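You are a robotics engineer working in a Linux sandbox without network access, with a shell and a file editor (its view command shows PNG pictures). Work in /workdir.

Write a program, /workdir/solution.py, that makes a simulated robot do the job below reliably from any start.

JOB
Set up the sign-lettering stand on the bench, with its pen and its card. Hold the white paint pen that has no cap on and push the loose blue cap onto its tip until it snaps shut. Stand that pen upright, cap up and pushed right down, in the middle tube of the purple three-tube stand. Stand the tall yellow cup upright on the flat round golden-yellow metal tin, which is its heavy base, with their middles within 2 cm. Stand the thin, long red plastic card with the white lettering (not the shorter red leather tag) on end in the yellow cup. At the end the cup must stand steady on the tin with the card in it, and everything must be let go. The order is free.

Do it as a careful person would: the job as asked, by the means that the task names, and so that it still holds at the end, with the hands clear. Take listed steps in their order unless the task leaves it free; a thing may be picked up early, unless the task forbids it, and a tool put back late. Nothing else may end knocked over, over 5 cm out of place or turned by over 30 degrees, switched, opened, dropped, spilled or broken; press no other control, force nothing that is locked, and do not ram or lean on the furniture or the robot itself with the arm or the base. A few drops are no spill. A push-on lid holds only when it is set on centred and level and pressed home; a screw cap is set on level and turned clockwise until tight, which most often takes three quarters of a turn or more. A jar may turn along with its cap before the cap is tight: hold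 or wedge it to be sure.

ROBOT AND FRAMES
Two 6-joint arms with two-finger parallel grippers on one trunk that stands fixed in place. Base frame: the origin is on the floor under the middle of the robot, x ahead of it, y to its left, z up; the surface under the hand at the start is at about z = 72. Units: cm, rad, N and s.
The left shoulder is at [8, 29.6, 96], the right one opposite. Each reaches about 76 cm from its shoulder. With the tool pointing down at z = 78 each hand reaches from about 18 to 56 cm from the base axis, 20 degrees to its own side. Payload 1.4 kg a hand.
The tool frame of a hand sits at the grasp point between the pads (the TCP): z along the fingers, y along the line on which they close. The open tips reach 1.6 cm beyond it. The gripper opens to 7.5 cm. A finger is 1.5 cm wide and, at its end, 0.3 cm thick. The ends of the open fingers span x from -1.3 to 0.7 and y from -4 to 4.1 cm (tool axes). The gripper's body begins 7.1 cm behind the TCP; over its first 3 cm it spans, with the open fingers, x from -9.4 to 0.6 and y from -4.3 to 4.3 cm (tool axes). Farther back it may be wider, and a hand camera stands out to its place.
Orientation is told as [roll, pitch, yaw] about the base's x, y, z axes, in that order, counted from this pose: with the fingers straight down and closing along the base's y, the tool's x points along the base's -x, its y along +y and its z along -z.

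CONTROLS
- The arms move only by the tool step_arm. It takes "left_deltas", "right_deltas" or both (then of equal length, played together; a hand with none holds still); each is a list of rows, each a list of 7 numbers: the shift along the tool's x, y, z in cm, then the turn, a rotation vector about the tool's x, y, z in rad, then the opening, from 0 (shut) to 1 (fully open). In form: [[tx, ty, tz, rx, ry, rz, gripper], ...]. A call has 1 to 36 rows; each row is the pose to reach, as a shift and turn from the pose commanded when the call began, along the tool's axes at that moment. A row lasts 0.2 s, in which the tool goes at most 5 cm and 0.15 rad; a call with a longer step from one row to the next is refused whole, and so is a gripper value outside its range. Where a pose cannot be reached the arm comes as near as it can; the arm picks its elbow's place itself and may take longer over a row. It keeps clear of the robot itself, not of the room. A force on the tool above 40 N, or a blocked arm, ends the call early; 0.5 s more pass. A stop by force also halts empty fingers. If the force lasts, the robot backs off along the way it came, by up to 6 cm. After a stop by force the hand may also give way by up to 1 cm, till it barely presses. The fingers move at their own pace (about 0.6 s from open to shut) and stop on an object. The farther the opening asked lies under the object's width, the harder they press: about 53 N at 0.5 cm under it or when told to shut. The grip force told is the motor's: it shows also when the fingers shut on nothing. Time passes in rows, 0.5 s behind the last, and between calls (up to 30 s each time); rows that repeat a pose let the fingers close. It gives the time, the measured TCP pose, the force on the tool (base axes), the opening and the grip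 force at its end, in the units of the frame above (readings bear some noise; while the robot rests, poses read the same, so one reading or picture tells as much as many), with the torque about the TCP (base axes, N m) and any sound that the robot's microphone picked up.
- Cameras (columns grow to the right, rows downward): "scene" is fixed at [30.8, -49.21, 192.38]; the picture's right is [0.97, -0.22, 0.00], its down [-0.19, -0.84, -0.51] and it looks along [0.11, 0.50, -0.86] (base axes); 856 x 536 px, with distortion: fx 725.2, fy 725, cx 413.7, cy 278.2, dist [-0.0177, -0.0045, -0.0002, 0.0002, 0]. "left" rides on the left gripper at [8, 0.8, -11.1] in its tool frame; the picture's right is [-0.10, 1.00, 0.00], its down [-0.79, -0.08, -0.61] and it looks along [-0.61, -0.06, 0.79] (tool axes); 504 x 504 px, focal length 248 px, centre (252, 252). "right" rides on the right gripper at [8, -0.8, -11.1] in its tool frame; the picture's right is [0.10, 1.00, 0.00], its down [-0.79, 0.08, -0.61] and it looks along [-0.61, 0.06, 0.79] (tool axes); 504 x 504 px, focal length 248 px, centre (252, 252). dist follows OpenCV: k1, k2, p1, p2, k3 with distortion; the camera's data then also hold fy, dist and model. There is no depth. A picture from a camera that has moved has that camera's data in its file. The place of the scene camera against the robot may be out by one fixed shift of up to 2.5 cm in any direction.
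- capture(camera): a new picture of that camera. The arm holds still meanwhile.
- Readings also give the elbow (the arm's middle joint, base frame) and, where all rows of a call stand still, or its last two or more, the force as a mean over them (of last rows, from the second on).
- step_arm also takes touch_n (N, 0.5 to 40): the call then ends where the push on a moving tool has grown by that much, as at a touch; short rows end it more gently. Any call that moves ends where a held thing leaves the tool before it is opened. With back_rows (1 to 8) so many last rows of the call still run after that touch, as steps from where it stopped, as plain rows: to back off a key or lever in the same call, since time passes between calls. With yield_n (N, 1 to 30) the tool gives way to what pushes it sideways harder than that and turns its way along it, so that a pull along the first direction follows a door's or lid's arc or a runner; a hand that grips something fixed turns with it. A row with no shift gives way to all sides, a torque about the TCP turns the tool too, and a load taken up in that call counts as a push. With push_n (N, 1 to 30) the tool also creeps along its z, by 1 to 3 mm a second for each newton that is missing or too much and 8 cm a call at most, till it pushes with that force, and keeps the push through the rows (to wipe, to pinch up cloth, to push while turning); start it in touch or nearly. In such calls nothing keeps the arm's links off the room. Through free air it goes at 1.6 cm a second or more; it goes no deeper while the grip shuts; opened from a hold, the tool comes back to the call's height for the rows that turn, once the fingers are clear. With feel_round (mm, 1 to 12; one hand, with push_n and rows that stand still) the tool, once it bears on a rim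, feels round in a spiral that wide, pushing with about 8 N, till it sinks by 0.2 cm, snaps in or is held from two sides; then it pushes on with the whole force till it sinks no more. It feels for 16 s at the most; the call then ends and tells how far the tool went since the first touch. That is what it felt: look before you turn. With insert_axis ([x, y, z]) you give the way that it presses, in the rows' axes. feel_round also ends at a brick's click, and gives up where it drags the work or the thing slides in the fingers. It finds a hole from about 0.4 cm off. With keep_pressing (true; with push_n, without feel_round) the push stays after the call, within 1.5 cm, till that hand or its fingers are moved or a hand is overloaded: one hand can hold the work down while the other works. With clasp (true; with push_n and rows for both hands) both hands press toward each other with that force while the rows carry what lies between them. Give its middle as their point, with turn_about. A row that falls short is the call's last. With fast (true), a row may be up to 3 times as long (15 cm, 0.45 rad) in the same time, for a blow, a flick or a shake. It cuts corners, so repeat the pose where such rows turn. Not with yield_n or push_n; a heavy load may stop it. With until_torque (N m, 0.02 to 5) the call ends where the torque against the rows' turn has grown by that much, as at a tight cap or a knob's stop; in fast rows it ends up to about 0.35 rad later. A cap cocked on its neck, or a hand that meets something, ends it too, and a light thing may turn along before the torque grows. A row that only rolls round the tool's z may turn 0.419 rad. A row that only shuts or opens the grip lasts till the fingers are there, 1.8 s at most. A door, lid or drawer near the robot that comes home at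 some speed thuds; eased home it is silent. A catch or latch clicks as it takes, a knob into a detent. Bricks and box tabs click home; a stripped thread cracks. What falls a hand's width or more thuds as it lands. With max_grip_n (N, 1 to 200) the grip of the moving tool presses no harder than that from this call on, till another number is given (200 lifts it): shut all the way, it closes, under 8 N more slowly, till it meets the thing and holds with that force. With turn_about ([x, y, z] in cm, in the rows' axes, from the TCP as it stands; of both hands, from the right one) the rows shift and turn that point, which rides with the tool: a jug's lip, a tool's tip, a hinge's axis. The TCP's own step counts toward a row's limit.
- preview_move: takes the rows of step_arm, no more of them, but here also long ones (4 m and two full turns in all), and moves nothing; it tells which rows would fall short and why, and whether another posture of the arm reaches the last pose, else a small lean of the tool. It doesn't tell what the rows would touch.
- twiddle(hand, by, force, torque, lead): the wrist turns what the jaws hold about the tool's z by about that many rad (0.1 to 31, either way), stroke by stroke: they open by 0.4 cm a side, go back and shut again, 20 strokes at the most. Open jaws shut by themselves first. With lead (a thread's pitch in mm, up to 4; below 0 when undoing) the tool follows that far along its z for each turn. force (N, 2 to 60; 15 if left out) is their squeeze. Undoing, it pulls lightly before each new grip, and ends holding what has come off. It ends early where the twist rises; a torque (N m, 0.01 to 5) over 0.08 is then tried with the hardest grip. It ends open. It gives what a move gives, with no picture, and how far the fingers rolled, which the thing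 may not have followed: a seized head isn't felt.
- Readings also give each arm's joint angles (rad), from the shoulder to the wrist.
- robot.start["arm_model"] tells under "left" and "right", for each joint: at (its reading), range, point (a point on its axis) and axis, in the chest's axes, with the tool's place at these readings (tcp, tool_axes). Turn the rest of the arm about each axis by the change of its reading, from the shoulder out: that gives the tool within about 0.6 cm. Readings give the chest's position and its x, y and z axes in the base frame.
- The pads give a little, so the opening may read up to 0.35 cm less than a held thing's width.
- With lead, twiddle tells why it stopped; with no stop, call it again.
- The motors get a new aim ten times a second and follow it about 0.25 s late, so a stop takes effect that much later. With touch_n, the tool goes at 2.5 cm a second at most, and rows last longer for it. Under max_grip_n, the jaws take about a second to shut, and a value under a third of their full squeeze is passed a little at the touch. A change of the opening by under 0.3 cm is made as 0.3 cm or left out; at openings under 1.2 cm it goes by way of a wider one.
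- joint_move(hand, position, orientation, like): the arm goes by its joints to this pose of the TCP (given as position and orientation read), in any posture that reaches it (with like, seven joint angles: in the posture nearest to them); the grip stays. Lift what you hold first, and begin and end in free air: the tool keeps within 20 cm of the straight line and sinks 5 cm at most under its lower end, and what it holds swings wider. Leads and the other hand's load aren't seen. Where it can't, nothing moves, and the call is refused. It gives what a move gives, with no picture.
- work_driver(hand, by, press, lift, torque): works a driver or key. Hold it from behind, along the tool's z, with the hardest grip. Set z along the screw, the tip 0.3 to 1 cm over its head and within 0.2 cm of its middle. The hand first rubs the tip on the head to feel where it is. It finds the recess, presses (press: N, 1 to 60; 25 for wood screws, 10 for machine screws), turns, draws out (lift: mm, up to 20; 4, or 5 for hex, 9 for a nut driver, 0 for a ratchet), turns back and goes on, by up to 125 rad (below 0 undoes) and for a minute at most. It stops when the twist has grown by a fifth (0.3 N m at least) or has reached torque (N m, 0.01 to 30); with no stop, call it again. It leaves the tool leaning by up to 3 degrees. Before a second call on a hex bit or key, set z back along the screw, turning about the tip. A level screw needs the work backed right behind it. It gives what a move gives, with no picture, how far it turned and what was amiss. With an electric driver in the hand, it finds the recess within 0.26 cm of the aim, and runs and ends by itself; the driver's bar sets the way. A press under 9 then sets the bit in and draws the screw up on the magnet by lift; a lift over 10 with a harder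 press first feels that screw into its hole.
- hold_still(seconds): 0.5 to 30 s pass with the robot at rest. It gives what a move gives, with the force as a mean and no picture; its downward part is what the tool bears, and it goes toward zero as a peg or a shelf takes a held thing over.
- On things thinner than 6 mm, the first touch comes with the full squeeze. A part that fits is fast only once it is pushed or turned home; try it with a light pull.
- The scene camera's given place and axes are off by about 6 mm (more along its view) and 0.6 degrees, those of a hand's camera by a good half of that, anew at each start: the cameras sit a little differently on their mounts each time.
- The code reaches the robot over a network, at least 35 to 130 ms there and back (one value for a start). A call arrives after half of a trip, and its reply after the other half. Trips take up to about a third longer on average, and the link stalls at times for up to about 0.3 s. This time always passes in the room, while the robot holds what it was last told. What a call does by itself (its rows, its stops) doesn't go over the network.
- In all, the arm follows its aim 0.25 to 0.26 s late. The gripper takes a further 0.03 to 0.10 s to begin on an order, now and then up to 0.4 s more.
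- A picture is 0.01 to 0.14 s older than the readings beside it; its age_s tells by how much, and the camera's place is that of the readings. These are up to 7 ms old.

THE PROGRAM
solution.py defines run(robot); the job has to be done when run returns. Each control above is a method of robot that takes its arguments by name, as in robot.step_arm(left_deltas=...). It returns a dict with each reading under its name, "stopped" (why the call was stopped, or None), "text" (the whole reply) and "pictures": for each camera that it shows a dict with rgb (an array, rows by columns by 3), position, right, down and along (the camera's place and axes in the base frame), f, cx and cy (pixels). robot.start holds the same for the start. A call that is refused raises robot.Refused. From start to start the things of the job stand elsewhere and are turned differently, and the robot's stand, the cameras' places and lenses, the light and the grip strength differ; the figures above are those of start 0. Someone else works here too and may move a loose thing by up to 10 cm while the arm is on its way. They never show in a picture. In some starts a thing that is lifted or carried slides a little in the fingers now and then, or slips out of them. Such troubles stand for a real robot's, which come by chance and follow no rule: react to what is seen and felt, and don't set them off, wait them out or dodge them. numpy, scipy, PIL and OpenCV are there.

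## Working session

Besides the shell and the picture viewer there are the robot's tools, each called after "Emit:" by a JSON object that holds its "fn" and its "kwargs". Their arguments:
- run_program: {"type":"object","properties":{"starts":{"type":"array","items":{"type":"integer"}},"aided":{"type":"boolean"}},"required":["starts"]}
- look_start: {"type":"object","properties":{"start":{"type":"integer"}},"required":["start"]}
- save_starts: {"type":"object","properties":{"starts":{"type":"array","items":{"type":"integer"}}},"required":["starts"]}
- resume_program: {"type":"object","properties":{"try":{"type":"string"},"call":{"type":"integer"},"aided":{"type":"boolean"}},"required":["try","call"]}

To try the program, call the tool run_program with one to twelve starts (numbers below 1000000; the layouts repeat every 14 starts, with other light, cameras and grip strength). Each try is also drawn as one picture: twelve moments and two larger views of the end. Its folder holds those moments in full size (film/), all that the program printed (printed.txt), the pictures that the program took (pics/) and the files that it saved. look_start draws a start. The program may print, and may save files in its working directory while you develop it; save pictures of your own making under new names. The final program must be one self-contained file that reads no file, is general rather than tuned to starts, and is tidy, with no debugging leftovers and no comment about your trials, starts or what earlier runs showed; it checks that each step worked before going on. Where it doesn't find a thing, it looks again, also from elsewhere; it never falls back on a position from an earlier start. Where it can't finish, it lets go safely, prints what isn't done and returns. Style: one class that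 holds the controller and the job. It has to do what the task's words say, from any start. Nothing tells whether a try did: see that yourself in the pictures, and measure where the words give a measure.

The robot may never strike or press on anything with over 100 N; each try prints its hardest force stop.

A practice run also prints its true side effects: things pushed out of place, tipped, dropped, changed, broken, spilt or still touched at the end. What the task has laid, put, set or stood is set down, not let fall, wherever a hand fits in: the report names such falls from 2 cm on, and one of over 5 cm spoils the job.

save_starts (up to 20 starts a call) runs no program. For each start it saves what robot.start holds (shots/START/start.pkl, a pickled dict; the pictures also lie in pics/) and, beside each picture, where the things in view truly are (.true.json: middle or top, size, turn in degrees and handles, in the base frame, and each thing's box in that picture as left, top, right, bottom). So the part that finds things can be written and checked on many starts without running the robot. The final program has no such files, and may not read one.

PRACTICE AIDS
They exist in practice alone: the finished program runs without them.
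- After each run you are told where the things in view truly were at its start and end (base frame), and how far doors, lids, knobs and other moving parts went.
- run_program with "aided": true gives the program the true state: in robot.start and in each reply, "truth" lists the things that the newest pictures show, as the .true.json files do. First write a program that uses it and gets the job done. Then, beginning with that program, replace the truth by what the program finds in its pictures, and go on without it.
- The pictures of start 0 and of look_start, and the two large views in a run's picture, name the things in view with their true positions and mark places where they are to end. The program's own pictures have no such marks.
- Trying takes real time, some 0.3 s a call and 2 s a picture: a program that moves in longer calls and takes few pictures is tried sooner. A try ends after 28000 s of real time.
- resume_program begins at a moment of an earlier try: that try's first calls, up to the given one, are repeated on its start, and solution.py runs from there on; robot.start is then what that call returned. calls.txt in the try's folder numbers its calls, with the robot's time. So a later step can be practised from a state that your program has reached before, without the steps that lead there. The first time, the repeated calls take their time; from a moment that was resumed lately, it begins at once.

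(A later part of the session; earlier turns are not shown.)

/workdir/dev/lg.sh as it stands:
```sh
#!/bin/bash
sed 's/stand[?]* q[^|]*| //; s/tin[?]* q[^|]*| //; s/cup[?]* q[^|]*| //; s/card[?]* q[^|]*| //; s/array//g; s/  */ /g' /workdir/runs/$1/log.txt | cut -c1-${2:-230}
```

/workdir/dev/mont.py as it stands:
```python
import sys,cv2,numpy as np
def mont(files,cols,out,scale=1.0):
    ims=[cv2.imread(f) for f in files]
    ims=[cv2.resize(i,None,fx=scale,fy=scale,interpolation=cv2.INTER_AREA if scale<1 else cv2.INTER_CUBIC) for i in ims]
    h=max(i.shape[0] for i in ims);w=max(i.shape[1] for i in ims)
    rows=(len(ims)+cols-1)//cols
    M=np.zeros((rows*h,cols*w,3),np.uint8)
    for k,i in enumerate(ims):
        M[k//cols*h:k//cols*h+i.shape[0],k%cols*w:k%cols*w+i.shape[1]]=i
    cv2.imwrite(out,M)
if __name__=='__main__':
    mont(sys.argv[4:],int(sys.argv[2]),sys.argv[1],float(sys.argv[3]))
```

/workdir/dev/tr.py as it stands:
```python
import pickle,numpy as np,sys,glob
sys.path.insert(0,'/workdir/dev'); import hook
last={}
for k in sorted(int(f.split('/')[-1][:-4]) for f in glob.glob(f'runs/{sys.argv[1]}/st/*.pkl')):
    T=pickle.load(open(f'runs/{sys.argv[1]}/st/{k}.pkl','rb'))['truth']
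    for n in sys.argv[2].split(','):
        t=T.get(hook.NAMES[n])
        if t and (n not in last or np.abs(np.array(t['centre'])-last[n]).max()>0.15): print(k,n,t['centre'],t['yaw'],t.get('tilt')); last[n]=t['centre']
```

```bash
cd /workdir; python3 dev/tr.py 014_start0 tin,cup,card | cut -c1-100; sed 's/array//g; s/  */ /g; s/stand[?]* q[^|]*| //; s/pen[?]* q[^|]*//' runs/014_start0/log.txt | awk '/stand_pen/{f=1} f' | cut -c1-200 | head -120
```

```text
-2 tin [48.9, 4.0, 73.0] 24.0 0
-2 cup [52.8, 40.6, 76.5] -63.0 0
-2 card [48.7, 32.1, 72.2] -156.0 0
41 tin [54.0, 3.9, 73.0] 27.0 0
161 cup [52.5, 40.6, 77.1] -63.0 1
165 tin [59.4, 0.3, 73.0] 27.0 0
165 cup [53.7, 4.4, 78.4] -108.0 1
168 cup [41.5, -2.3, 76.7] -113.0 3
173 cup [42.5, -3.3, 76.5] -113.0 0
185 cup [42.2, -2.9, 77.1] -114.0 1
188 cup [59.3, 0.2, 78.6] -106.0 1
193 cup [59.7, 0.0, 78.5] -106.0 0
204 card [48.5, 32.0, 73.2] -156.0 1
208 card [39.5, 2.9, 83.2] 136.0 35
228 card [41.5, -4.0, 84.4] 92.0 33
245 card [42.5, -6.4, 75.6] 75.0 90
250 card [42.2, -7.0, 73.5] 75.0 90
[148] stand_pen 
[148] lay_down left 
[149] grip left 8.4 w 7.49 f 0.1
[150] travel left [49.4 40.4 85.2] err [-0.03 -0.12 -0.02] [ 0.2 0.2 -0.1] F[-3.0, -2.0, 1.6]
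[151] look l ['cup'] True 0.1s cup q0.92 s1.0 m3[ 0.33 0.44 -0.03] | card q1.00 s1.0 m3[ 0.31 0.42 -0.06]
[152] move left [50.9 40.7 82.6] err [-0.11 -0.02 -0. ] [ 0.2 0.2 -0.1] F[-4.3, -0.9, 0.3]
[153] look l ['cup'] True 0.1s cup q0.93 s1.0 m1[ 0.33 0.44 -0.03] | card q1.00 s0.9 m2[ 0.31 0.42 -0.06]
[156] move left [52.5 40.9 79.7] err [ 0.03 0.08 -0. ] [ 0.2 0.1 -0.1] F[0.2, -0.8, -0.9]
[157] look l ['cup'] True 0.1s cup q0.92 s1.0 m1[ 0.33 0.43 -0.03] | card q0.92 s0.7 m4[ 0.32 0.42 -0.06]
[158] move left [52.9 41. 79.1] err [-0.01 0.01 0.03] [-0.1 0.2 -0.1] F[-4.4, 0.2, 1.2]
[159] grip left 0 200 w 6.19 f 53.1
[160] move left [53. 41. 80.6] err [-0.32 -0.05 -0.77] [-0.2 0.9 -0.1] F[0.6, 0.4, -2.7]
[161] look l ['cup'] True 0.1s cup q0.86 s0.9 m0[0.21 0.38 0.05] | card q0.95 s0.7 m6[ 0.32 0.42 -0.06]
[161] take left cup True
[164] travel left [54.2 4.1 83.1] err [-0.37 0.36 -0.44] [ 0.7 0.8 -0. ] F[-7.0, 3.2, -0.9]
[165] look l ['tin', 'cup'] True 0.4s tin q1.00 s0.3 m85[-1.73 1.88 0. ] | cup q1.00 s0.6 m5[ 0.96 -0.31 1.76] | 
[165] FAIL put cup the tin isn't where it was
[165] FAIL stand_cup the tin isn't where it was
[167] travel left [42.2 -3. 82.1] err [-0.21 0.17 -0.14] [0.4 0.5 0. ] F[-0.7, 1.3, 1.4]
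[168] look l ['cup'] True 0.1s tin q0.91 s1.0 m47[ 0.51 -0.13 0.02] | cup q0.98 s0.9 m2[-0.02 0.02 0.33]
[169] move left [42.2 -3. 80.4] err [ 0.36 -0.17 0.7 ] [-0.6 -0.5 -0. ] F[0.1, -0.5, 3.1]
[171] grip left 7.76 w 7.49 f 0.1
[172] move left [40.1 -1.3 86.9] err [ 0.08 -0.08 -0.25] [-0.1 0.1 -0.1] F[2.5, -2.6, -0.8]
[172] release left 
[173] look l ['cup'] True 0.1s tin q0.87 s1.0 m1[0.37 0.02 0.01] | cup q0.82 s1.0 m1[0.17 0.06 0. ]
[173] lay_down left 
[173] FAIL put cup the cup can't be brought to the tin in this grip
[173] FAIL stand_cup the cup can't be brought to the tin in this grip
[174] lay_down left 
[175] grip left 8.4 w 7.49 f 0.0
[176] travel left [39.2 -0.3 84.6] err [ 0.1 -0.05 -0.05] [0.1 0.2 0.1] F[2.8, -3.6, -0.4]
[177] look l ['cup'] True 0.1s tin q0.85 s1.0 m1[0.46 0.02 0.01] | cup q0.96 s1.0 m1[0.25 0.05 0. ]
[178] move left [40.7 -1.5 82.3] err [-0.02 0.03 0.03] [0.1 0.1 0. ] F[-4.1, 3.9, 1.4]
[179] look l ['cup'] True 0.1s tin q0.86 s1.0 m1[0.49 0.04 0.01] | cup q0.92 s1.0 m3[0.28 0.08 0.01]
[180] move left [42.3 -2.8 79.7] err [ 0.12 -0.06 0.12] [-0.3 -0. 0.1] F[-1.9, 0.7, 1.0]
[181] look l ['cup'] True 0.1s tin? q0.75 s1.0 m-1 | cup q0.88 s1.0 m4[0.24 0.12 0.02]
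[182] move left [42.6 -3. 79.1] err [-0.12 0.08 -0.02] [0.2 0.2 0.1] F[-2.8, 3.1, 1.4]
[183] grip left 0 200 w 6.19 f 52.9
[184] move left [42.6 -3.1 80.7] err [-0.26 0.31 -0.73] [0.6 0.7 0. ] F[1.1, -2.6, -4.0]
[185] look l ['cup'] True 0.1s tin? q0.78 s1.0 m-1 | cup q0.91 s0.9 m0[0.21 0.15 0.28]
[185] take left cup True
[187] travel left [59.8 0.4 83.1] err [-0.12 0.07 -0.1 ] [ 0.2 0. -0.2] F[-7.9, 4.4, -0.6]
[188] look l ['tin', 'cup'] True 0.3s tin q0.97 s0.7 m4[0.4 0.07 0.01] | cup q0.98 s0.6 m4[0.27 0.2 0. ]
[189] move left [60. 0.2 82.3] err [ 0.02 -0.07 0.4 ] [-0.5 -0.4 0.1] F[-3.9, 2.1, 1.7]
[191] grip left 7.76 w 7.45 f 0.0
[192] move left [56.7 1.6 87.9] err [-0.12 0.12 -0.6 ] [ 0.4 0.6 -0.2] F[8.7, -4.8, -0.2]
[192] release left 
[192] put cup 
[193] look l ['cup', 'tin'] True 0.1s tin q0.98 s0.7 m2[0.3 0.14 0.01] | cup q1.00 s0.6 m5[0.24 0.18 0.05]
[193] stand_cup 
[193] lay_down left 
[194] grip left 4.95 w 4.98 f 0.1
[195] travel left [44.6 30.6 80.3] err [ 0.16 -0.04 0.13] [ 0. -0. -0.3] F[-0.2, -0.3, 1.6]
[196] look l ['card'] True 0.1s card q0.97 s1.0 m3[ 0.29 0.45 -0.06] | 
[197] move left [45.5 31. 77.5] err [-0.03 -0.05 -0.06] [-0. 0.1 -0.3] F[-4.2, -0.6, 1.0]
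[198] look l ['card'] True 0.1s card q1.00 s1.0 m2[ 0.29 0.45 -0.06]
[199] move left [46.5 31.4 74.4] err [-0.08 0.01 -0.03] [ 0.2 0.2 -0.2] F[-2.5, -1.4, 1.3]
[200] look l ['card'] True 0.1s card q1.00 s1.0 m0[ 0.29 0.45 -0.06]
[201] move left [46.8 31.5 73.6] err [-0.12 -0.12 0.39] [ 0.2 0.2 -0.2] F[-5.6, -0.7, 4.2]
[202] grip left 0 25 w 2.89 f 25.5
[203] move left [47.1 31.6 75.4] err [-0.17 -0. -0.44] [-0.1 0.6 0. ] F[0.0, 0.3, -2.2]
[204] look l ['card'] True 0.1s card q0.98 s0.8 m0[0.19 0.37 0.02]
[204] take left card True
[204] lay_down right 
[205] grip right 2.3 w 2.24 f 0.1
[207] travel left [38.3 5. 84.4] err [ 0.03 0.1 -0.17] [ 0.4 -0.1 0.3] F[-2.7, 1.6, 1.5]
[208] look l ['card'] True 0.1s tin? q0.69 s0.7 m-1 | cup q0.98 s0.5 m4[-0.04 0.03 0.1 ] | card q0.97 s0.8 m3[-0.03 0.02 0.03]
[209] travel right [46.7 -3.8 86.6] err [ 0.11 -0.09 -0. ] [-0.4 -0.1 -0.2] F[-6.5, -1.1, 0.7]
[209] meet left -1 . 
[210] look r ['card'] True 0.1s tin q0.88 s0.4 m2[0.21 0.19 0.02] | cup? q1.00 s0.1 m-1 | card q1.00 s0.8 m4[0.12 0.18 0.02] | 
[214] move right [42.7 -2. 86.1] err [-0.02 0.03 0. ] [-0.1 0. 0.2] F[-2.5, -0.4, 0.8]
[215] look r ['card'] True 0.1s card q0.88 s0.8 m3[0.12 0.19 0.04] | 
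[217] move right [42.4 -0.7 85.3] err [ 0.08 -0. -0.04] [ 0.1 -0.1 0. ] F[0.1, -1.2, 1.5]
[218] look r ['card'] True 0.1s card q0.86 s0.8 m4[0.12 0.21 0.04]
[220] move right [42.1 1. 84.3] err [-0.07 0.01 -0.08] [-0. 0.1 0. ] F[0.3, -0.6, 1.5]
[221] grip right 0 200 w 0.3 f 52.8
[222] grip left 4.49 w 4.48 f 0.2
[223] move left [37.8 10.2 88.2] err [ 0.01 -0.06 -0.23] [ 0. 0.3 -0. ] F[0.4, -1.4, -2.5]
[223] release left 
[224] look r ['card'] True 0.1s card q0.99 s0.8 m7[0.17 0.26 0.14] | 
[224] pass_card 
[224] lay_down left 
[225] grip left 2.3 w 2.32 f 0.1
[226] travel left [33. 26. 96.] err [ 0.06 -0.06 -0.02] [-0.2 -0. -0.3] F[-0.9, 0.2, -2.0]
[227] travel right [42.3 -7.2 84.7] err [-0.08 0.02 -0.28] [-0.4 0.5 0.2] F[0.6, 1.0, 1.3]
[228] look r ['card'] True 0.1s tin? q1.00 s0.2 m-1 | cup q0.97 s0.5 m2[0.17 0.18 0.07] | card q0.99 s0.8 m1[0.11 0.31 0.05] | 
[230] travel left [41.6 6.7 84.3] err [ 0.06 0.07 -0.06] [-0.1 0.2 -0.1] F[-0.3, 1.8, 3.1]
[230] meet right -1 . 
[231] look l ['card'] True 0.1s tin? q0.88 s0.3 m-1 | cup q0.94 s0.5 m2[0.17 0.13 0.07] | card q0.75 s0.8 m23[ 0.14 0.1 -0.04]
[233] move left [39.8 2.3 85.4] err [0.03 0.03 0.13] [-0.2 0. 0.2] F[1.8, -0.5, -5.9]
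[234] look l ['card'] True 0.1s tin q0.88 s0.3 m6[0.19 0.15 0.02] | cup q0.89 s0.3 m4[0.16 0.12 0.08] | card q0.90 s0.8 m4[ 0.1 0.09 -0.04]
[235] move left [40.6 1.1 84.9] err [ 0.01 -0.06 0.1 ] [-0. -0.3 0. ] F[-1.0, 2.5, 2.1]
[236] look l ['card'] True 0.1s tin? q0.94 s0.3 m-1 | cup? q1.00 s0.3 m-1 | card q0.75 s0.8 m2[ 0.09 0.09 -0.05]
[237] move left [41.6 -0.5 84.3] err [ 0.09 -0.06 0.12] [-0.3 -0.5 0.1] F[-1.2, 2.1, 3.0]
[238] grip left 0 200 w 0.3 f 53.4
[239] grip right 1.3 w 1.29 f 0.0
[240] move right [ 39.1 -12.7 86.1] err [ 0.25 -0.05 -0.08] [-0.3 -0.4 -0.4] F[1.5, 1.4, -3.2]
[240] release right 
[241] look l ['card'] True 0.1s cup q1.00 s0.3 m1[0.16 0.12 0.08] | card q0.88 s0.8 m1[-0. 0.23 -0.1 ]
[241] pass_card 
[243] travel right [ 33. -32. 96.] err [0.13 0.01 0.03] [ 0.1 -0.2 0. ] F[3.7, 0.4, 1.0]
[244] travel left [43. -2.9 76.4] err [ 0.18 -0.05 0.02] [ 0.2 -0.4 -0.1] F[0.2, -0.7, -0.4]
[245] look l ['card'] True 0.1s tin? q1.00 s0.2 m-1 | card q0.79 s0.8 m3[-0.02 0.3 0.35]
[246] move left [43. -2.8 74.5] err [ 0.01 -0.08 0.51] [-0.5 0.3 0.1] F[-3.9, 0.7, 2.9]
[248] grip left 1.3 w 1.29 f 0.1
[249] move left [44.3 1.4 79.8] err [-0.08 -0.05 -0.45] [ 0.4 0.2 -0. ] F[1.9, -2.0, -2.9]
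[249] release left 
[250] look l ['card'] False 0.1s tin q0.98 s0.4 m2[0.2 0.15 0.02] | card? q0.27 s1.0 m-1
[250] lay_down left 
[250] FAIL put card the card can't be brought to the cup in this grip
[250] FAIL stand_card the card can't be brought to the cup in this grip
[251] lay_down left 
[253] travel left [33. 26. 96.] err [-0.02 -0.02 -0.09] [-0.1 0.2 0. ] F[0.9, -1.7, -1.4]
[254] travel right [38.7 -8.2 87.7] err [ 0.02 -0.14 -0.14] [-0.2 0.2 -0.1] F[-3.5, -2.1, -0.3]
[255] look r ['card'] False 0.2s tin q0.92 s0.6 m2[0.22 0.16 0.02] | card? q0.27 s1.0 m-1
[256] travel right [ 33. -26. 96.] err [ 0.11 0.02 -0.12] [-0.2 -0.2 0. ] F[1.7, 0.5, -1.9]
[257] travel left [42.5 2. 87.5] err [-0.11 0.06 0.02] [0. 0.3 0.1] F[-4.4, 3.2, -0.4]
[258] look l ['card'] False 0.2s tin q0.96 s0.7 m2[0.21 0.16 0.01] | cup q0.96 s0.4 m7[0.18 0.16 0.09] | card? q0.27 s1.0 m-1 | 
[259] travel left [33.1 2.9 87.5] err [-0.01 0.08 -0.26] [ 0.2 0.2 -0.3] F[4.3, -2.3, -0.7]
[260] look l ['card'] False 0.2s tin q0.96 s0.7 m4[ 0.21 0.18 -0. ] | cup? q0.77 s0.7 m-1 | card? q0.69 s0.9 m-1
```

View /workdir/runs/014_start0/film.png

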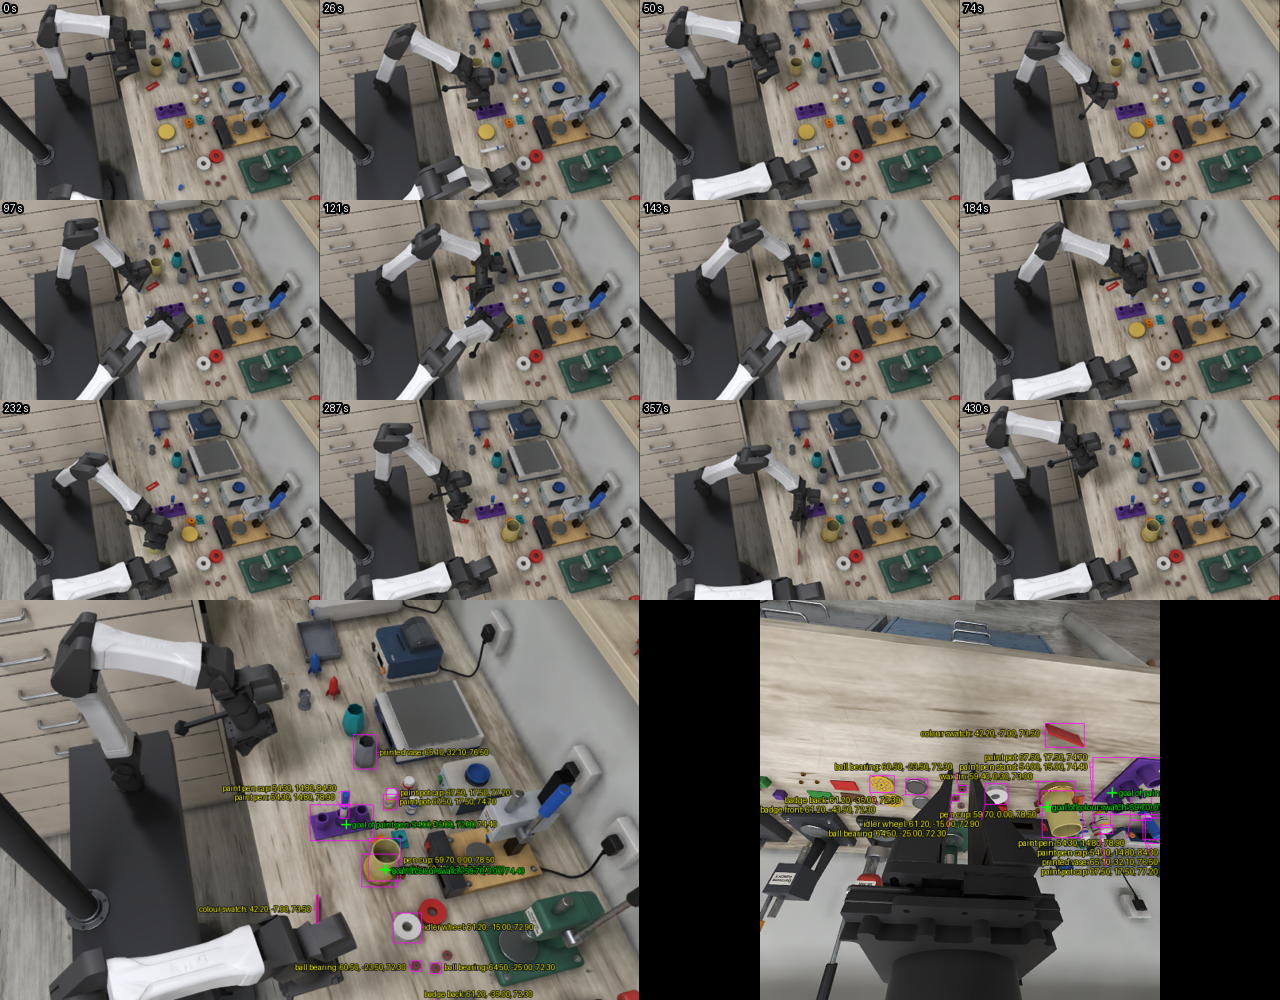

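```bash
cd /workdir; python3 dev/mont.py view/b.png 2 0.8 runs/014_start0/ov/161.jpg runs/014_start0/ov/165.jpg runs/014_start0/ov/168.jpg runs/014_start0/ov/188.jpg; for r in 1 3 4 5 6 7 8; do echo == $r; grep -E "FAIL|hook_on|press_home|reply|False|find" runs/014_start$r/log.txt | cut -c1-150 | sed 's/stand[?]* q.*//' | awk 'NR<14'; done
```

```text
== 1
[9] take left cap False
[83] hook_on 0 True [ 0.02 -0.05  3.41] [ 0.58 -1.7 ]
[85]   reply None ['heard: snap']
[88] press_home True [0.01 0.   3.37] [ 0.52 -0.76]
== 3
[8] take left cap False
[55] look r ['pen'] False 0.5s 
[57] find pen 
[107] look l ['pen', 'cap'] False 0.1s tin q1.00 s0.4 m3[0.1 0.41 0.02] | pen q0.66 s0.5 m8[-0.06 0.68 -0.03]
[107] hook_on 0 True [-0.05 -0.25  3.22] [ 1.94 -1.13]
[110]   reply None ['heard: snap']
[113] look l ['pen', 'cap'] False 0.1s tin q0.95 s0.4 m3[0.11 0.41 0.02] | pen q0.65 s0.5 m5[0.05 0.55 0.01]
[113] press_home True [-0.03 -0.16  3.23] [ 1.39 -0.09]
== 4
[8] take left cap False
[87] hook_on 0 True [ 0.02 -0.04  3.4 ] [ 0.35 -2.18]
[89]   reply None ['heard: snap']
[92] press_home True [ 0.01 -0.14  3.24] [-0.13 -0.78]
== 5
[11] look r ['tin'] False 0.2s 
[13] look l ['tin'] False 0.2s 
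[16] look l ['tin'] False 0.1s 
[18] look r ['tin'] False 0.1s tin? q1.00 s0.2 m-1 | cup? q0.36 s0.2 m-1 | pen? q0.72 s1.0 m-1 | cap q1.00 s1.0 m1[ 0.05 -0.03 -0. ]
[20] look l ['tin'] False 0.1s 
[22] look r ['tin'] False 0.3s 
[24] look l ['tin'] False 0.3s 
[27] look l ['tin'] False 0.2s 
[29] look r ['tin'] False 0.1s tin? q0.18 s1.0 m-1 | pen? q0.65 s0.3 m-1 | cap q1.00 s1.0 m1[ 0.02 -0.02 -0. ]
[31] look l ['tin'] False 0.1s 
[33] look r ['tin'] False 0.3s 
[35] look l ['tin'] False 0.2s 
[38] look l ['tin'] False 0.1s 
== 6
[8] take left cap False
[93] hook_on 0 True [0.01 0.01 3.48] [ 0.01 -1.92]
[95]   reply None ['heard: snap']
[98] press_home True [-0.   -0.11  3.27] [-0.06 -0.45]
== 7
[8] take left cap False
[82] hook_on 0 True [ 0.04 -0.19  3.32] [ 0.15 -1.42]
[85]   reply None ['heard: snap']
[88] press_home True [ 0.01 -0.19  3.24] [ 0.63 -0.12]
== 8
[9] take left cap False
[93] hook_on 0 True [ 0.02 -0.06  3.43] [ 0.52 -1.55]
[95]   reply None ['heard: snap']
[98] press_home True [ 0.01 -0.01  3.39] [0.31 0.09]
```

View /workdir/view/b.png

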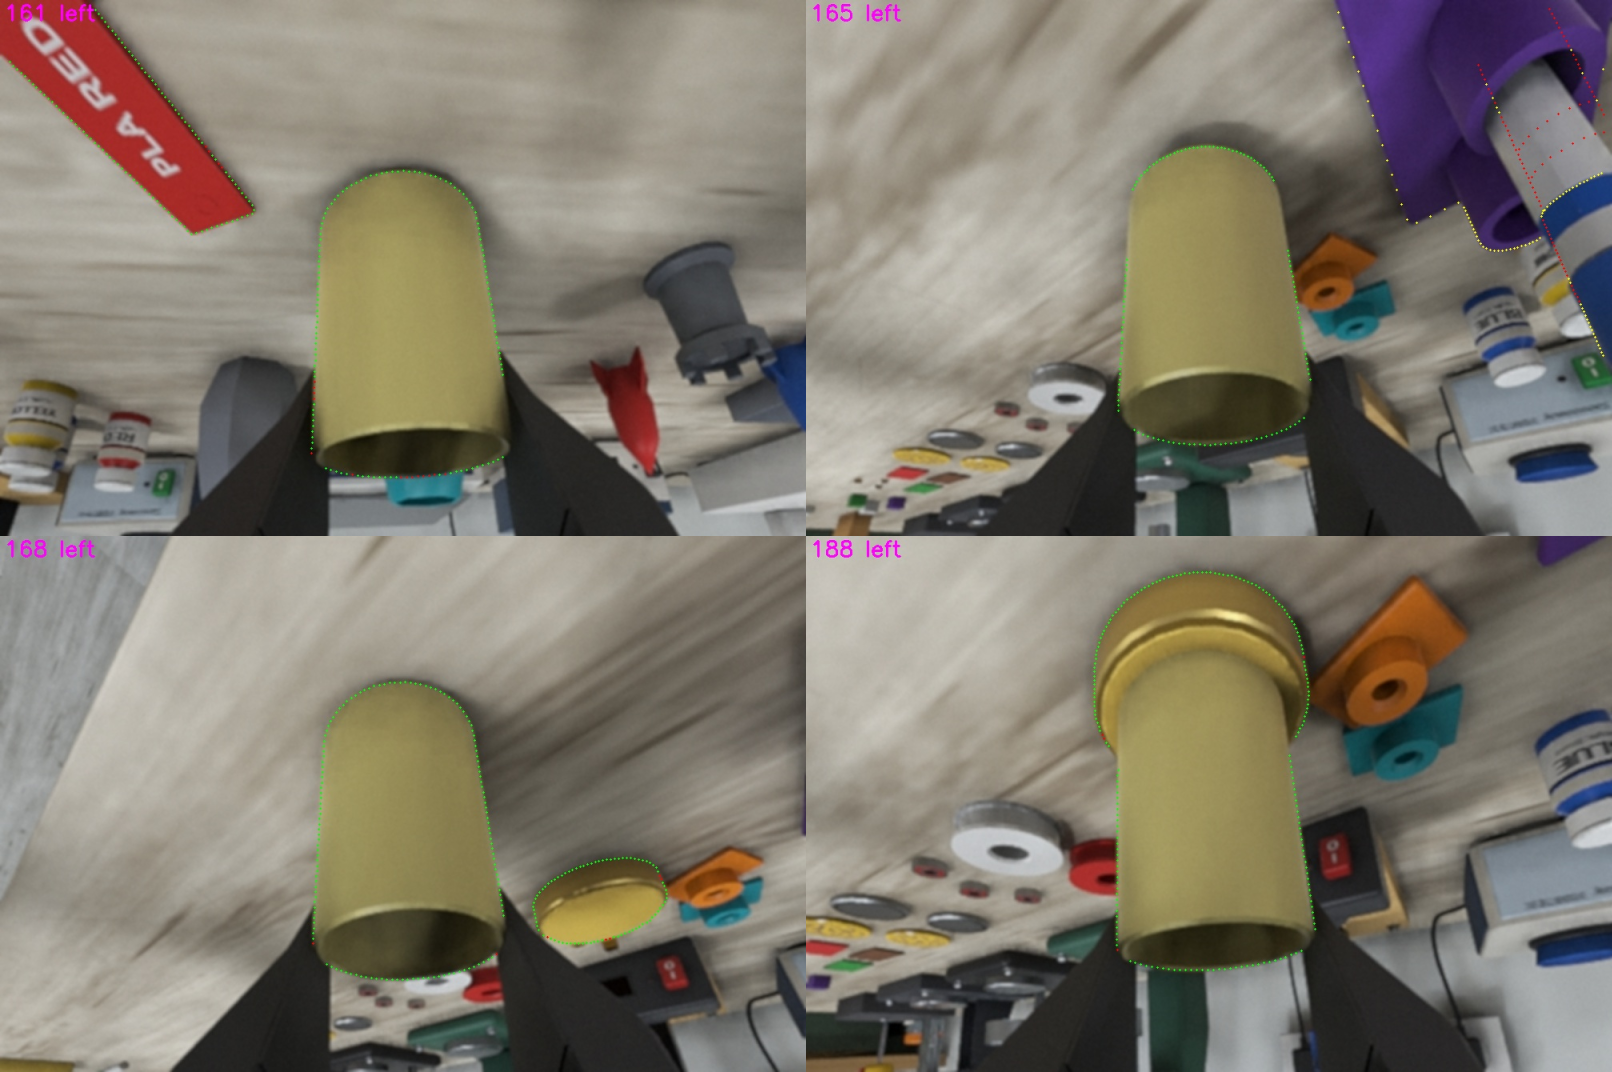

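```bash
cd /workdir; ls; ls dev; wc -l dev/p*.py; cat dev/p1.py
```

```text
bak
dev
pics
runs
shots
solution.py
start0
view
D.pkl
S.pkl
__pycache__
base.py
clutter.pkl
cmp.py
crop.py
dry.py
e1.py
exp1.py
fing.py
hook.py
kin.py
lg.sh
mont.py
p1.py
p2.py
p3.py
pc.py
reg.py
rp.py
shape.py
shape2.py
stub.py
t1.py
t10.py
t2.py
t3.py
t4.py
t5.py
t6.py
t7.py
t8.py
t9.py
tab.py
tr.py
vis.py
  344 dev/p1.py
  456 dev/p2.py
  455 dev/p3.py
    7 dev/pc.py
 1262 total
"""Sets up the sign-lettering stand.

The left hand holds the cap and the right hand the pen while the two are pushed together. The left hand then
stands the pen in the middle tube and the cup on the tin, and hands the card over to be lowered into the cup.
Things are found by fitting their outlines in the hand cameras' pictures. One Kalman filter keeps the poses
of the things together with the errors of the arms' readings. Poses are 4 x 4 matrices, lengths are in cm.
"""

from itertools import product
from types import SimpleNamespace as Record

import cv2
import numpy as np
from numpy.linalg import inv, norm
from scipy.spatial import ConvexHull
from scipy.spatial.transform import Rotation

X, Y, Z = np.eye(3)
BENCH = 72.0
FULL_OPENING = 7.5
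JOINTS = [0, 1, 3, 4, 5, 6]
STIFFNESS = 100 * np.array([80, 80, 80, 10, 10, 10])  # N cm per rad
FRICTION_LAG = np.radians([0.2, 0.5, 0.3, 0.22, 0.25, 0.25])
JOINT_OFFSET = np.radians([1.0, 1.2, 1.5, 4.0, 2.5, 3.0])
JOINT_PLAY = np.radians([0.15, 0.2, 0.25, 0.4, 0.35, 0.4])
ON_BENCH = (5, 5, 0.04, 0.003, 0.003, 0.6)  # how far a thing may stray: shifts in cm, turns in rad
IN_HAND = (0.4, 0.08, 0.4, 0.03, 0.12, 0.03)
PADS = np.array([-0.2, 0, 1.1])  # where the fingers bear on a thing, in tool axes

# A finger's outline in tool axes; y counts outward from its inner face.
FINGER = np.array([[0.66, 2.2, -4.5], [0.66, 1.14, -2], [0.66, 0.74, -1], [0.66, 0.28, 1.63], [0.66, 0, 1.63],
                   [-0.43, 0, 1.63], [-1.87, 0, 0], [-2.71, 0, -1.5], [-5.58, 0, -4]])
LAST_ROW = 322  # the gripper's body fills the picture below this row
# Each colour's hue and its span, its least saturation, and how much of that it loses in the shade.
HUES = {"blue": (220, 16, 0.45, 0.8), "red": (0, 14, 0.5, 0), "purple": (268, 18, 0.35, 0), "yellow": (48, 12, 0.25, 0)}
NO_MATCH = Record(quality=0, share=0)
OPPONENT = np.array([[0.4, 0.4, 0.4], [1.4, -1.4, 0], [0.8, 0.8, -1.6]], np.float32)

# Measures along each thing's own z, from its middle.
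PEN_TAIL, PEN_BAND, PEN_SHOULDER, PEN_NECK, PEN_TIP = -6.12, (1.44, 2.28), 3.26, 5.06, 6.17
PEN_RADIUS, CAP_RADIUS, CAP_BORE, CAP_END = 0.79, 0.86, 0.56, 2.0
CAP_SEAT = PEN_SHOULDER + CAP_END


def rot(vector):
    vector = np.array(vector, float)
    return Rotation.from_rotvec(vector.reshape(-1, 3)).as_matrix().reshape(vector.shape + (3,))


def pose(place=(0, 0, 0), axes=np.eye(3)):
    place = np.asarray(place, float)
    result = np.zeros(np.broadcast_shapes(place.shape[:-1], axes.shape[:-2]) + (4, 4))
    result[..., :3, :3], result[..., :3, 3], result[..., 3, 3] = axes, place, 1
    return result


def turn(axis, degrees):
    return pose(axes=rot(np.multiply.outer(np.radians(degrees), axis)))


def hand_pose(place, yaw, tilt):
    """Fingers down, then tilted away from the camera's side, then turned about the vertical."""
    return pose(place) @ turn(Z, yaw) @ turn(Y, 180 - np.asarray(tilt))


def apply(frame, points):
    return points @ frame[:3, :3].T + frame[:3, 3]


def twist(start, end):
    """The shift and the rotation vector that lead from one pose to another."""
    return np.r_[end[:3, 3] - start[:3, 3], Rotation.from_matrix(end[:3, :3] @ start[:3, :3].T).as_rotvec()]


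def nudge(frame, step):
    return pose(frame[:3, 3] + step[:3], rot(step[3:]) @ frame[:3, :3])


def swing(start, end):
    """The smallest rotation vector that turns one direction into another."""
    axis = np.cross(start, end)
    return axis / (norm(axis) + 1e-12) * np.arctan2(norm(axis), start @ end)


def heading(vector):
    return np.degrees(np.arctan2(vector[1], vector[0]))


def grid(*values):
    return np.array(list(product(*values)), float).T


def ramp(value, zero, one):
    return np.clip((value - zero) / (one - zero), 0, 1)


def solid(corners, colour=None):
    """A convex body: its corners, its bounding planes and a sparse cover of its edges with points."""
    hull = ConvexHull(corners)
    ends = corners[np.vstack([hull.simplices[:, pair] for pair in ([0, 1], [1, 2], [0, 2])])]
    cover = np.vstack([ends[:, 0] * share + ends[:, 1] * (1 - share) for share in np.linspace(0, 1, 9)])
    cover = cover[np.unique(np.floor(cover / 1.3), axis=0, return_index=True)[1]]
    return Record(corners=corners, colour=colour, planes=np.unique(hull.equations.round(4), axis=0),
                  cover=np.vstack([cover, corners[:: 1 + len(corners) // 24]]))


def lathe(profile, colour=None, x=0.0):
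    angle = np.arange(36) * np.pi / 18
    return solid(np.vstack([np.c_[x + r * np.cos(angle), r * np.sin(angle), np.full(36, z)] for r, z in profile]), colour)


def block(xs, ys, zs, colour=None):
    return solid(grid(xs, ys, zs).T, colour)


def cap_body(z):
    return lathe([(CAP_RADIUS, z - CAP_END), (CAP_RADIUS, z + CAP_END - 0.18), (0.68, z + CAP_END)], "blue")


def catalogue():
    """The things of the job. A rest is a way to lie on the bench. Mark and patch are the middle of the thing's
    colour and the range of its area as seen, in square cm. A thing is held at its handle and stood with its foot
    on its support's seat; it has to pass the support's rim within the tolerance."""
    upright, lying = lambda height: pose(height * Z), lambda height: pose(height * Z) @ turn(Y, 90)
    barrel = lathe([(PEN_RADIUS, PEN_TAIL), (PEN_RADIUS, PEN_SHOULDER - 0.13), (0.65, PEN_SHOULDER)], "white")
    neck = lathe([(0.52, PEN_SHOULDER), (0.52, PEN_NECK - 0.12), (0.4, PEN_NECK)], "white")
    nib = lathe([(0.21, PEN_NECK), (0.08, PEN_TIP)], "blue")
    tubes = [lathe([(1.53, -2.2), (1.53, 2.35)], "purple", x) for x in (-5, 0, 5)]
    plate = block((-7.4, 7.4), (-3.42, 3.42), (-2.4, -1.8), "purple")
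    tin = lathe([(4.16, -1), (4.16, 0.57), (3.73, 1)], "yellow")
    cup = lathe([(3.2, -4.5), (3.2, 4.5)], "yellow")
    card = block((-0.15, 0.15), (-1.47, 1.47), (-3.73, 3.73), "red")
    plain = dict(mark=np.zeros(3), round=True, support=None, pose=None, holder=None, freedom=np.zeros((6, 6)), doubt=0)
    things = {name: Record(**{**plain, "name": name, **traits}) for name, traits in {
        "stand": dict(parts=[plate] + tubes, colour="purple", rests=[upright(2.4)], patch=(25, 200), mark=-Z, round=False,
                      rim=2.35, seat=-1.6, tolerance=0.15),
        "tin": dict(parts=[tin], colour="yellow", rests=[upright(1)], patch=(15, 180), rim=1, seat=1, tolerance=0.4),
        "cup": dict(parts=[cup], colour="yellow", rests=[upright(4.5), lying(3.2)], patch=(15, 180),
                    width=6.4, handle=2.8, foot=-4.5, rim=4.5, seat=-4.1, tolerance=0.4),
        "card": dict(parts=[card], colour="red", rests=[lying(0.16)], patch=(3, 32), round=False,
                     width=2.95, handle=3.25, foot=-3.73),
        "pen": dict(parts=[barrel, neck, nib], colour="blue", rests=[lying(0.8)], patch=(0.35, 2.6), mark=1.86 * Z,
                    width=2 * PEN_RADIUS, handle=CAP_SEAT + 1.3, foot=PEN_TAIL),
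        "cap": dict(parts=[cap_body(0)], colour="blue", rests=[upright(CAP_END), lying(0.87)], patch=(1.5, 12),
                    width=2 * CAP_RADIUS, handle=1.3),
    }.items()}
    for name, support in (("pen", "stand"), ("cup", "tin"), ("card", "cup")):
        things[name].support = things[support]
    return things


def gripper_parts():
    """The two convex pieces of a finger on the +y side, and the fixed parts of a hand."""
    def piece(sections):
        return solid(np.array([[x, y, z] for z, back, thick in sections for x in (0.66, back) for y in (0, thick)]))

    finger = [piece([(1.63, -0.43, 0.28), (0, -1.87, 0.56), (-1.5, -2.71, 0.9)]),
              piece([(-1.5, -2.71, 0.9), (-4.5, -6.2, 2.2), (-6.8, -9.2, 2.4)])]
    fixed = [block((-9.4, 0.7), (-4.8, 4.8), (-11, -6.8)), lathe([(3.6, -26), (3.6, -11)], x=-4.4),
             block((0, 9.8), (-2.6, 2.6), (-14, -9.3))]
    return finger, fixed


def project(view, points):
    return points[:, :2] / np.maximum(points[:, 2:], 0.5) * view.focal + view.centre


def sample(image, pixels):
    pixels = pixels.astype(np.float32)
    return cv2.remap(image, pixels[..., 0], pixels[..., 1], cv2.INTER_LINEAR, borderMode=cv2.BORDER_REPLICATE)


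def develop(picture, gain):
    """The picture in balanced colours, with a map for each colour that tells how much a pixel looks like it."""
    rgb = cv2.GaussianBlur(picture["rgb"].astype(np.float32) * gain, (0, 0), 0.7)
    hue, saturation, value = cv2.split(cv2.cvtColor(cv2.GaussianBlur(rgb, (0, 0), 0.7), cv2.COLOR_RGB2HSV))
    like = {name: ramp(np.abs((hue - middle + 180) % 360 - 180), span + 4, span - 4) * ramp(value, 20, 35)
            * ramp(saturation * (1 + fading * ramp(value, 90, 60)), least - 0.08, least + 0.08)
            for name, (middle, span, least, fading) in HUES.items()}
    like["dark"] = ramp(value, 105, 75) * ramp(saturation, 0.4, 0.25)
    like["bore"] = like["blue"]
    like["white"] = ramp(saturation, 0.35, 0.25) * ramp(value, 45, 65)
    return Record(opponent=rgb @ OPPONENT.T, like=like, focal=picture["f"], centre=np.array([picture["cx"], picture["cy"]]),
                  warmth=cv2.GaussianBlur(rgb[..., 0] - rgb[..., 2], (0, 0), 1.0) / (value + 5), blobs={})


def blobs(view, colour):
    """The middles and areas of the patches of one colour."""
    if colour not in view.blobs:
        mask = (view.like[colour][:LAST_ROW] > 0.5).astype(np.uint8)
        _, _, stats, middles = cv2.connectedComponentsWithStats(mask)
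        view.blobs[colour] = [(middle, area) for middle, area in zip(middles[1:], stats[1:, 4]) if area >= 10]
    return view.blobs[colour]


def outline(view, thing, frame):
    """Points on the outline of a thing at this pose in the camera's axes, with their outward normals in the
    picture and the colour that lies inside of them."""
    shapes = []
    for part in thing.parts:
        corners = apply(frame, part.corners)
        corners = corners[cv2.convexHull(project(view, corners).astype(np.float32), returnPoints=False)[:, 0]]
        pixels = project(view, corners)
        sides = np.roll(pixels, -1, 0) - pixels
        lengths = norm(sides, axis=1) + 1e-9
        shapes.append((corners, pixels, sides[:, ::-1] * [1, -1] / lengths[:, None], lengths))
    points, normals, colours = [], [], []
    for index, (corners, _, outward, lengths) in enumerate(shapes):
        run = np.r_[0, np.cumsum(lengths)]
        marks = np.arange(min(1.2, run[-1] / 2), run[-1], max(2.5, run[-1] / 160))
        side = np.clip(np.searchsorted(run, marks) - 1, 0, len(lengths) - 1)
        first, second, share = corners[side], np.roll(corners, -1, 0)[side], (marks - run[side]) / lengths[side]
        share = share * first[:, 2] / (share * first[:, 2] + (1 - share) * second[:, 2] + 1e-9)
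        spots = first + (second - first) * share[:, None]
        free = np.ones(len(spots), bool)
        for other, (_, pixels, bounds, _) in enumerate(shapes):
            if other != index and thing.parts[other].colour == thing.parts[index].colour:
                beyond = (project(view, spots) @ bounds.T - (pixels * bounds).sum(1)).max(1)
                free &= beyond > (1.5 if other < index else -0.3)
        points.append(spots[free])
        normals.append(outward[side][free])
        colours += [thing.parts[index].colour] * free.sum()
    points, normals, colours = np.vstack(points), np.vstack(normals), np.array(colours)
    axis, angle = frame[:3, 2], np.arange(24) * np.pi / 12
    radial = np.c_[np.cos(angle), np.sin(angle)] @ frame[:3, :2].T
    rings = []
    if thing.name == "pen":
        height = (points - frame[:3, 3]) @ axis
        colours = np.where((PEN_BAND[0] < height) & (height < PEN_BAND[1]), "blue", colours)
        rings = [(PEN_RADIUS, z, radial, way * axis, "blue") for z, way in zip(PEN_BAND, (-1, 1))]
    elif thing.name == "cap":
        rings = [(CAP_BORE, -CAP_END, -axis, -radial, "bore")]
    for radius, z, surface, outward, colour in rings:
        spots = frame[:3, 3] + radius * radial + z * axis
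        facing, pixels = (surface * spots).sum(1) / norm(spots, axis=1) < -0.3, project(view, spots)
        across = (project(view, spots + 0.01 * np.cross(axis, radial)) - pixels)[:, ::-1] * [1, -1]
        across *= np.sign((across * (project(view, spots + 0.01 * outward) - pixels)).sum(1))[:, None]
        across /= norm(across, axis=1)[:, None] + 1e-12
        points, normals = np.vstack([points, spots[facing]]), np.vstack([normals, across[facing]])
        colours = np.append(colours, np.full(facing.sum(), colour))
    return points, normals, colours


def in_sight(view, points, screens):
    """Which points lie in the picture and behind none of the screens, each given by its bounding planes."""
    pixels = project(view, points)
    clear = (points[:, 2] > 3) & (pixels.min(1) > 5) & (pixels[:, 0] < 2 * view.centre[0] - 5) & (pixels[:, 1] < LAST_ROW)
    for planes in screens:
        slope = points @ planes[:, :3].T + 1e-9
        crossing = -planes[:, 3] / slope
        enter = np.where(slope < 0, crossing, 0).max(1)
        leave = np.where(slope > 0, crossing, 1).min(1)
        clear &= np.maximum(enter, 0) >= np.minimum(leave, 0.98)
    return clear


def find_edges(view, pixels, normals, colours, reach):
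    """How far along its normal the edge of its colour lies from each pixel, and how sure that is: 1 if the
    colours on its two sides are right, 0.5 for any edge close by where colour tells little, 0 for none."""
    steps = np.arange(-reach - 3, reach + 3.01, 0.5)
    lines = pixels[:, None] + normals[:, None] * steps[None, :, None]
    along = normals[:, None, ::-1] * [1, -1]
    shades = np.mean([sample(view.opponent, lines + side * along) for side in (-1, 0, 1)], 0)
    contrast = norm(shades[:, 8:-4] - shades[:, 4:-8], axis=2)
    like, white = np.zeros(lines.shape[:2], np.float32), colours == "white"
    for colour in set(colours):
        like[colours == colour] = sample(view.like[colour], lines[colours == colour])
    if white.any():
        warmth = sample(view.warmth, lines[white])
        like[white] *= ramp(warmth - min(0.05, np.percentile(warmth, 20)), 0.08, 0.04)
    steps, count, each = steps[6:-6], len(steps) - 12, np.arange(len(pixels))
    inside, outside = (np.mean([like[:, i:i + count] for i in range(first, first + 4)], 0) for first in (0, 9))
    border = inside * (1 - np.where(white, 0.6, 1)[:, None] * outside)
    faint = (white | (colours == "bore")) & (reach <= 4)
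    best = (np.sqrt(contrast) * (border + 0.5 * faint[:, None]) * np.exp(-0.5 * (steps / reach) ** 2)).argmax(1)
    for _ in range(3):
        best = np.clip(best, 1, count - 2)
        best += np.argmax([contrast[each, best + i] for i in (-1, 0, 1)], 0) - 1
    found = (best > 0) & (best < count - 1)
    best = np.clip(best, 1, count - 2)
    before, peak, after = (contrast[each, best + i] for i in (-1, 0, 1))
    offsets = steps[best] + 0.5 * np.clip(0.5 * (before - after) / (before - 2 * peak + after - 1e-6), -1, 1)
    return offsets, (found & (peak > 7)) * np.maximum(border[each, best] > 0.25, 0.5 * faint)


def edge_slopes(view, points, normals, pivot):
    """How the edges move along their normals as the points shift, and turn about the pivot."""
    shift = np.c_[normals, -(normals * points[:, :2]).sum(1) / points[:, 2]] * view.focal / points[:, 2:]
    return np.c_[shift, np.cross(points - pivot, shift)]


def arm_model(model, chest):
    """An arm's joints at the start, with the point where its last two axes meet."""
    at, limits, point, axis = (np.array(model[key], float)[JOINTS] for key in ("at", "range", "point", "axis"))
    point, axis = point + chest, axis / norm(axis, axis=1)[:, None]
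    home = pose(model["tcp"] + chest, Rotation.from_matrix(np.array(model["tool_axes"]).T).as_matrix())
    wrist = point[5] + axis[5] * ((point[4] - point[5]) @ axis[5])
    return Record(at=at, limits=limits, point=point, axis=axis, home=home, wrist=wrist)


def forward(arm, angles):
    """The tool's pose and the Jacobian at these joint angles."""
    frame, points, axes = pose(0 * angles[..., :3]), [], []
    for point, axis, turned in zip(arm.point, arm.axis, np.moveaxis(rot(arm.axis * (angles - arm.at)[..., None]), -3, 0)):
        points.append(frame[..., :3, :] @ np.r_[point, 1])
        axes.append(frame[..., :3, :3] @ axis)
        frame = frame @ pose(point - turned @ point, turned)
    frame = frame @ arm.home
    return frame, np.moveaxis(np.concatenate([np.cross(axes, frame[..., :3, 3] - np.array(points)), axes], -1), 0, -1)


def strain(arm, angles, point, force):
    """How far the joints' aims must lead the joints for the hand to press with a force at a point."""
    frame, jacobian = forward(arm, angles)
    wrench = np.concatenate([force, np.cross(point - frame[..., :3, 3], force)], -1)
    return (wrench[..., None] * jacobian).sum(-2) / STIFFNESS


def inverse(arm, frames):
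    """The joint angles for tool poses, and how far the elbow is from being stretched out (below 0: out of reach)."""
    normal = arm.axis[1]

    def in_plane(vector):
        return vector @ (Z + 1j * np.cross(normal, Z))

    moved = frames.reshape(-1, 4, 4) @ inv(arm.home)
    wrist = moved[:, :3] @ np.r_[arm.wrist, 1] - arm.point[0]
    base = np.angle(wrist @ (X + 1j * Y) / ((arm.wrist - arm.point[0]) @ (X + 1j * Y)))
    undo = rot(np.outer(-base, Z))
    wrist, axes = (undo @ wrist[..., None])[..., 0], undo @ moved[:, :3, :3]
    last = axes @ arm.axis[5]
    bend = np.arccos(np.clip(last @ normal, -1, 1)) - np.arccos(arm.axis[5] @ normal)
    pitch = np.angle(in_plane(last) / in_plane(arm.axis[5]))
    span = in_plane(wrist - arm.point[1] + arm.point[0]) - in_plane(arm.wrist - arm.point[3]) * np.exp(1j * pitch)
    upper, lower = in_plane(arm.point[2] - arm.point[1]), in_plane(arm.point[3] - arm.point[2])
    cosine = (abs(span) ** 2 - abs(upper) ** 2 - abs(lower) ** 2) / (2 * abs(upper * lower))
    elbow = np.arccos(np.clip(cosine, -1, 1)) - np.angle(lower / upper)
    shoulder = np.angle(span / (upper + lower * np.exp(1j * elbow)))
    rest = (rot(np.outer(pitch, normal)) @ rot(np.outer(bend, arm.axis[4]))).swapaxes(1, 2) @ axes
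    angles = arm.at + np.c_[base * arm.axis[0, 2], shoulder, elbow, pitch - shoulder - elbow, bend,
                            Rotation.from_matrix(rest).as_rotvec() @ arm.axis[5]]
    angles[:, [3, 5]] = (angles[:, [3, 5]] + np.pi) % (2 * np.pi) - np.pi
    return angles, 2 * (0.96 - cosine)
```

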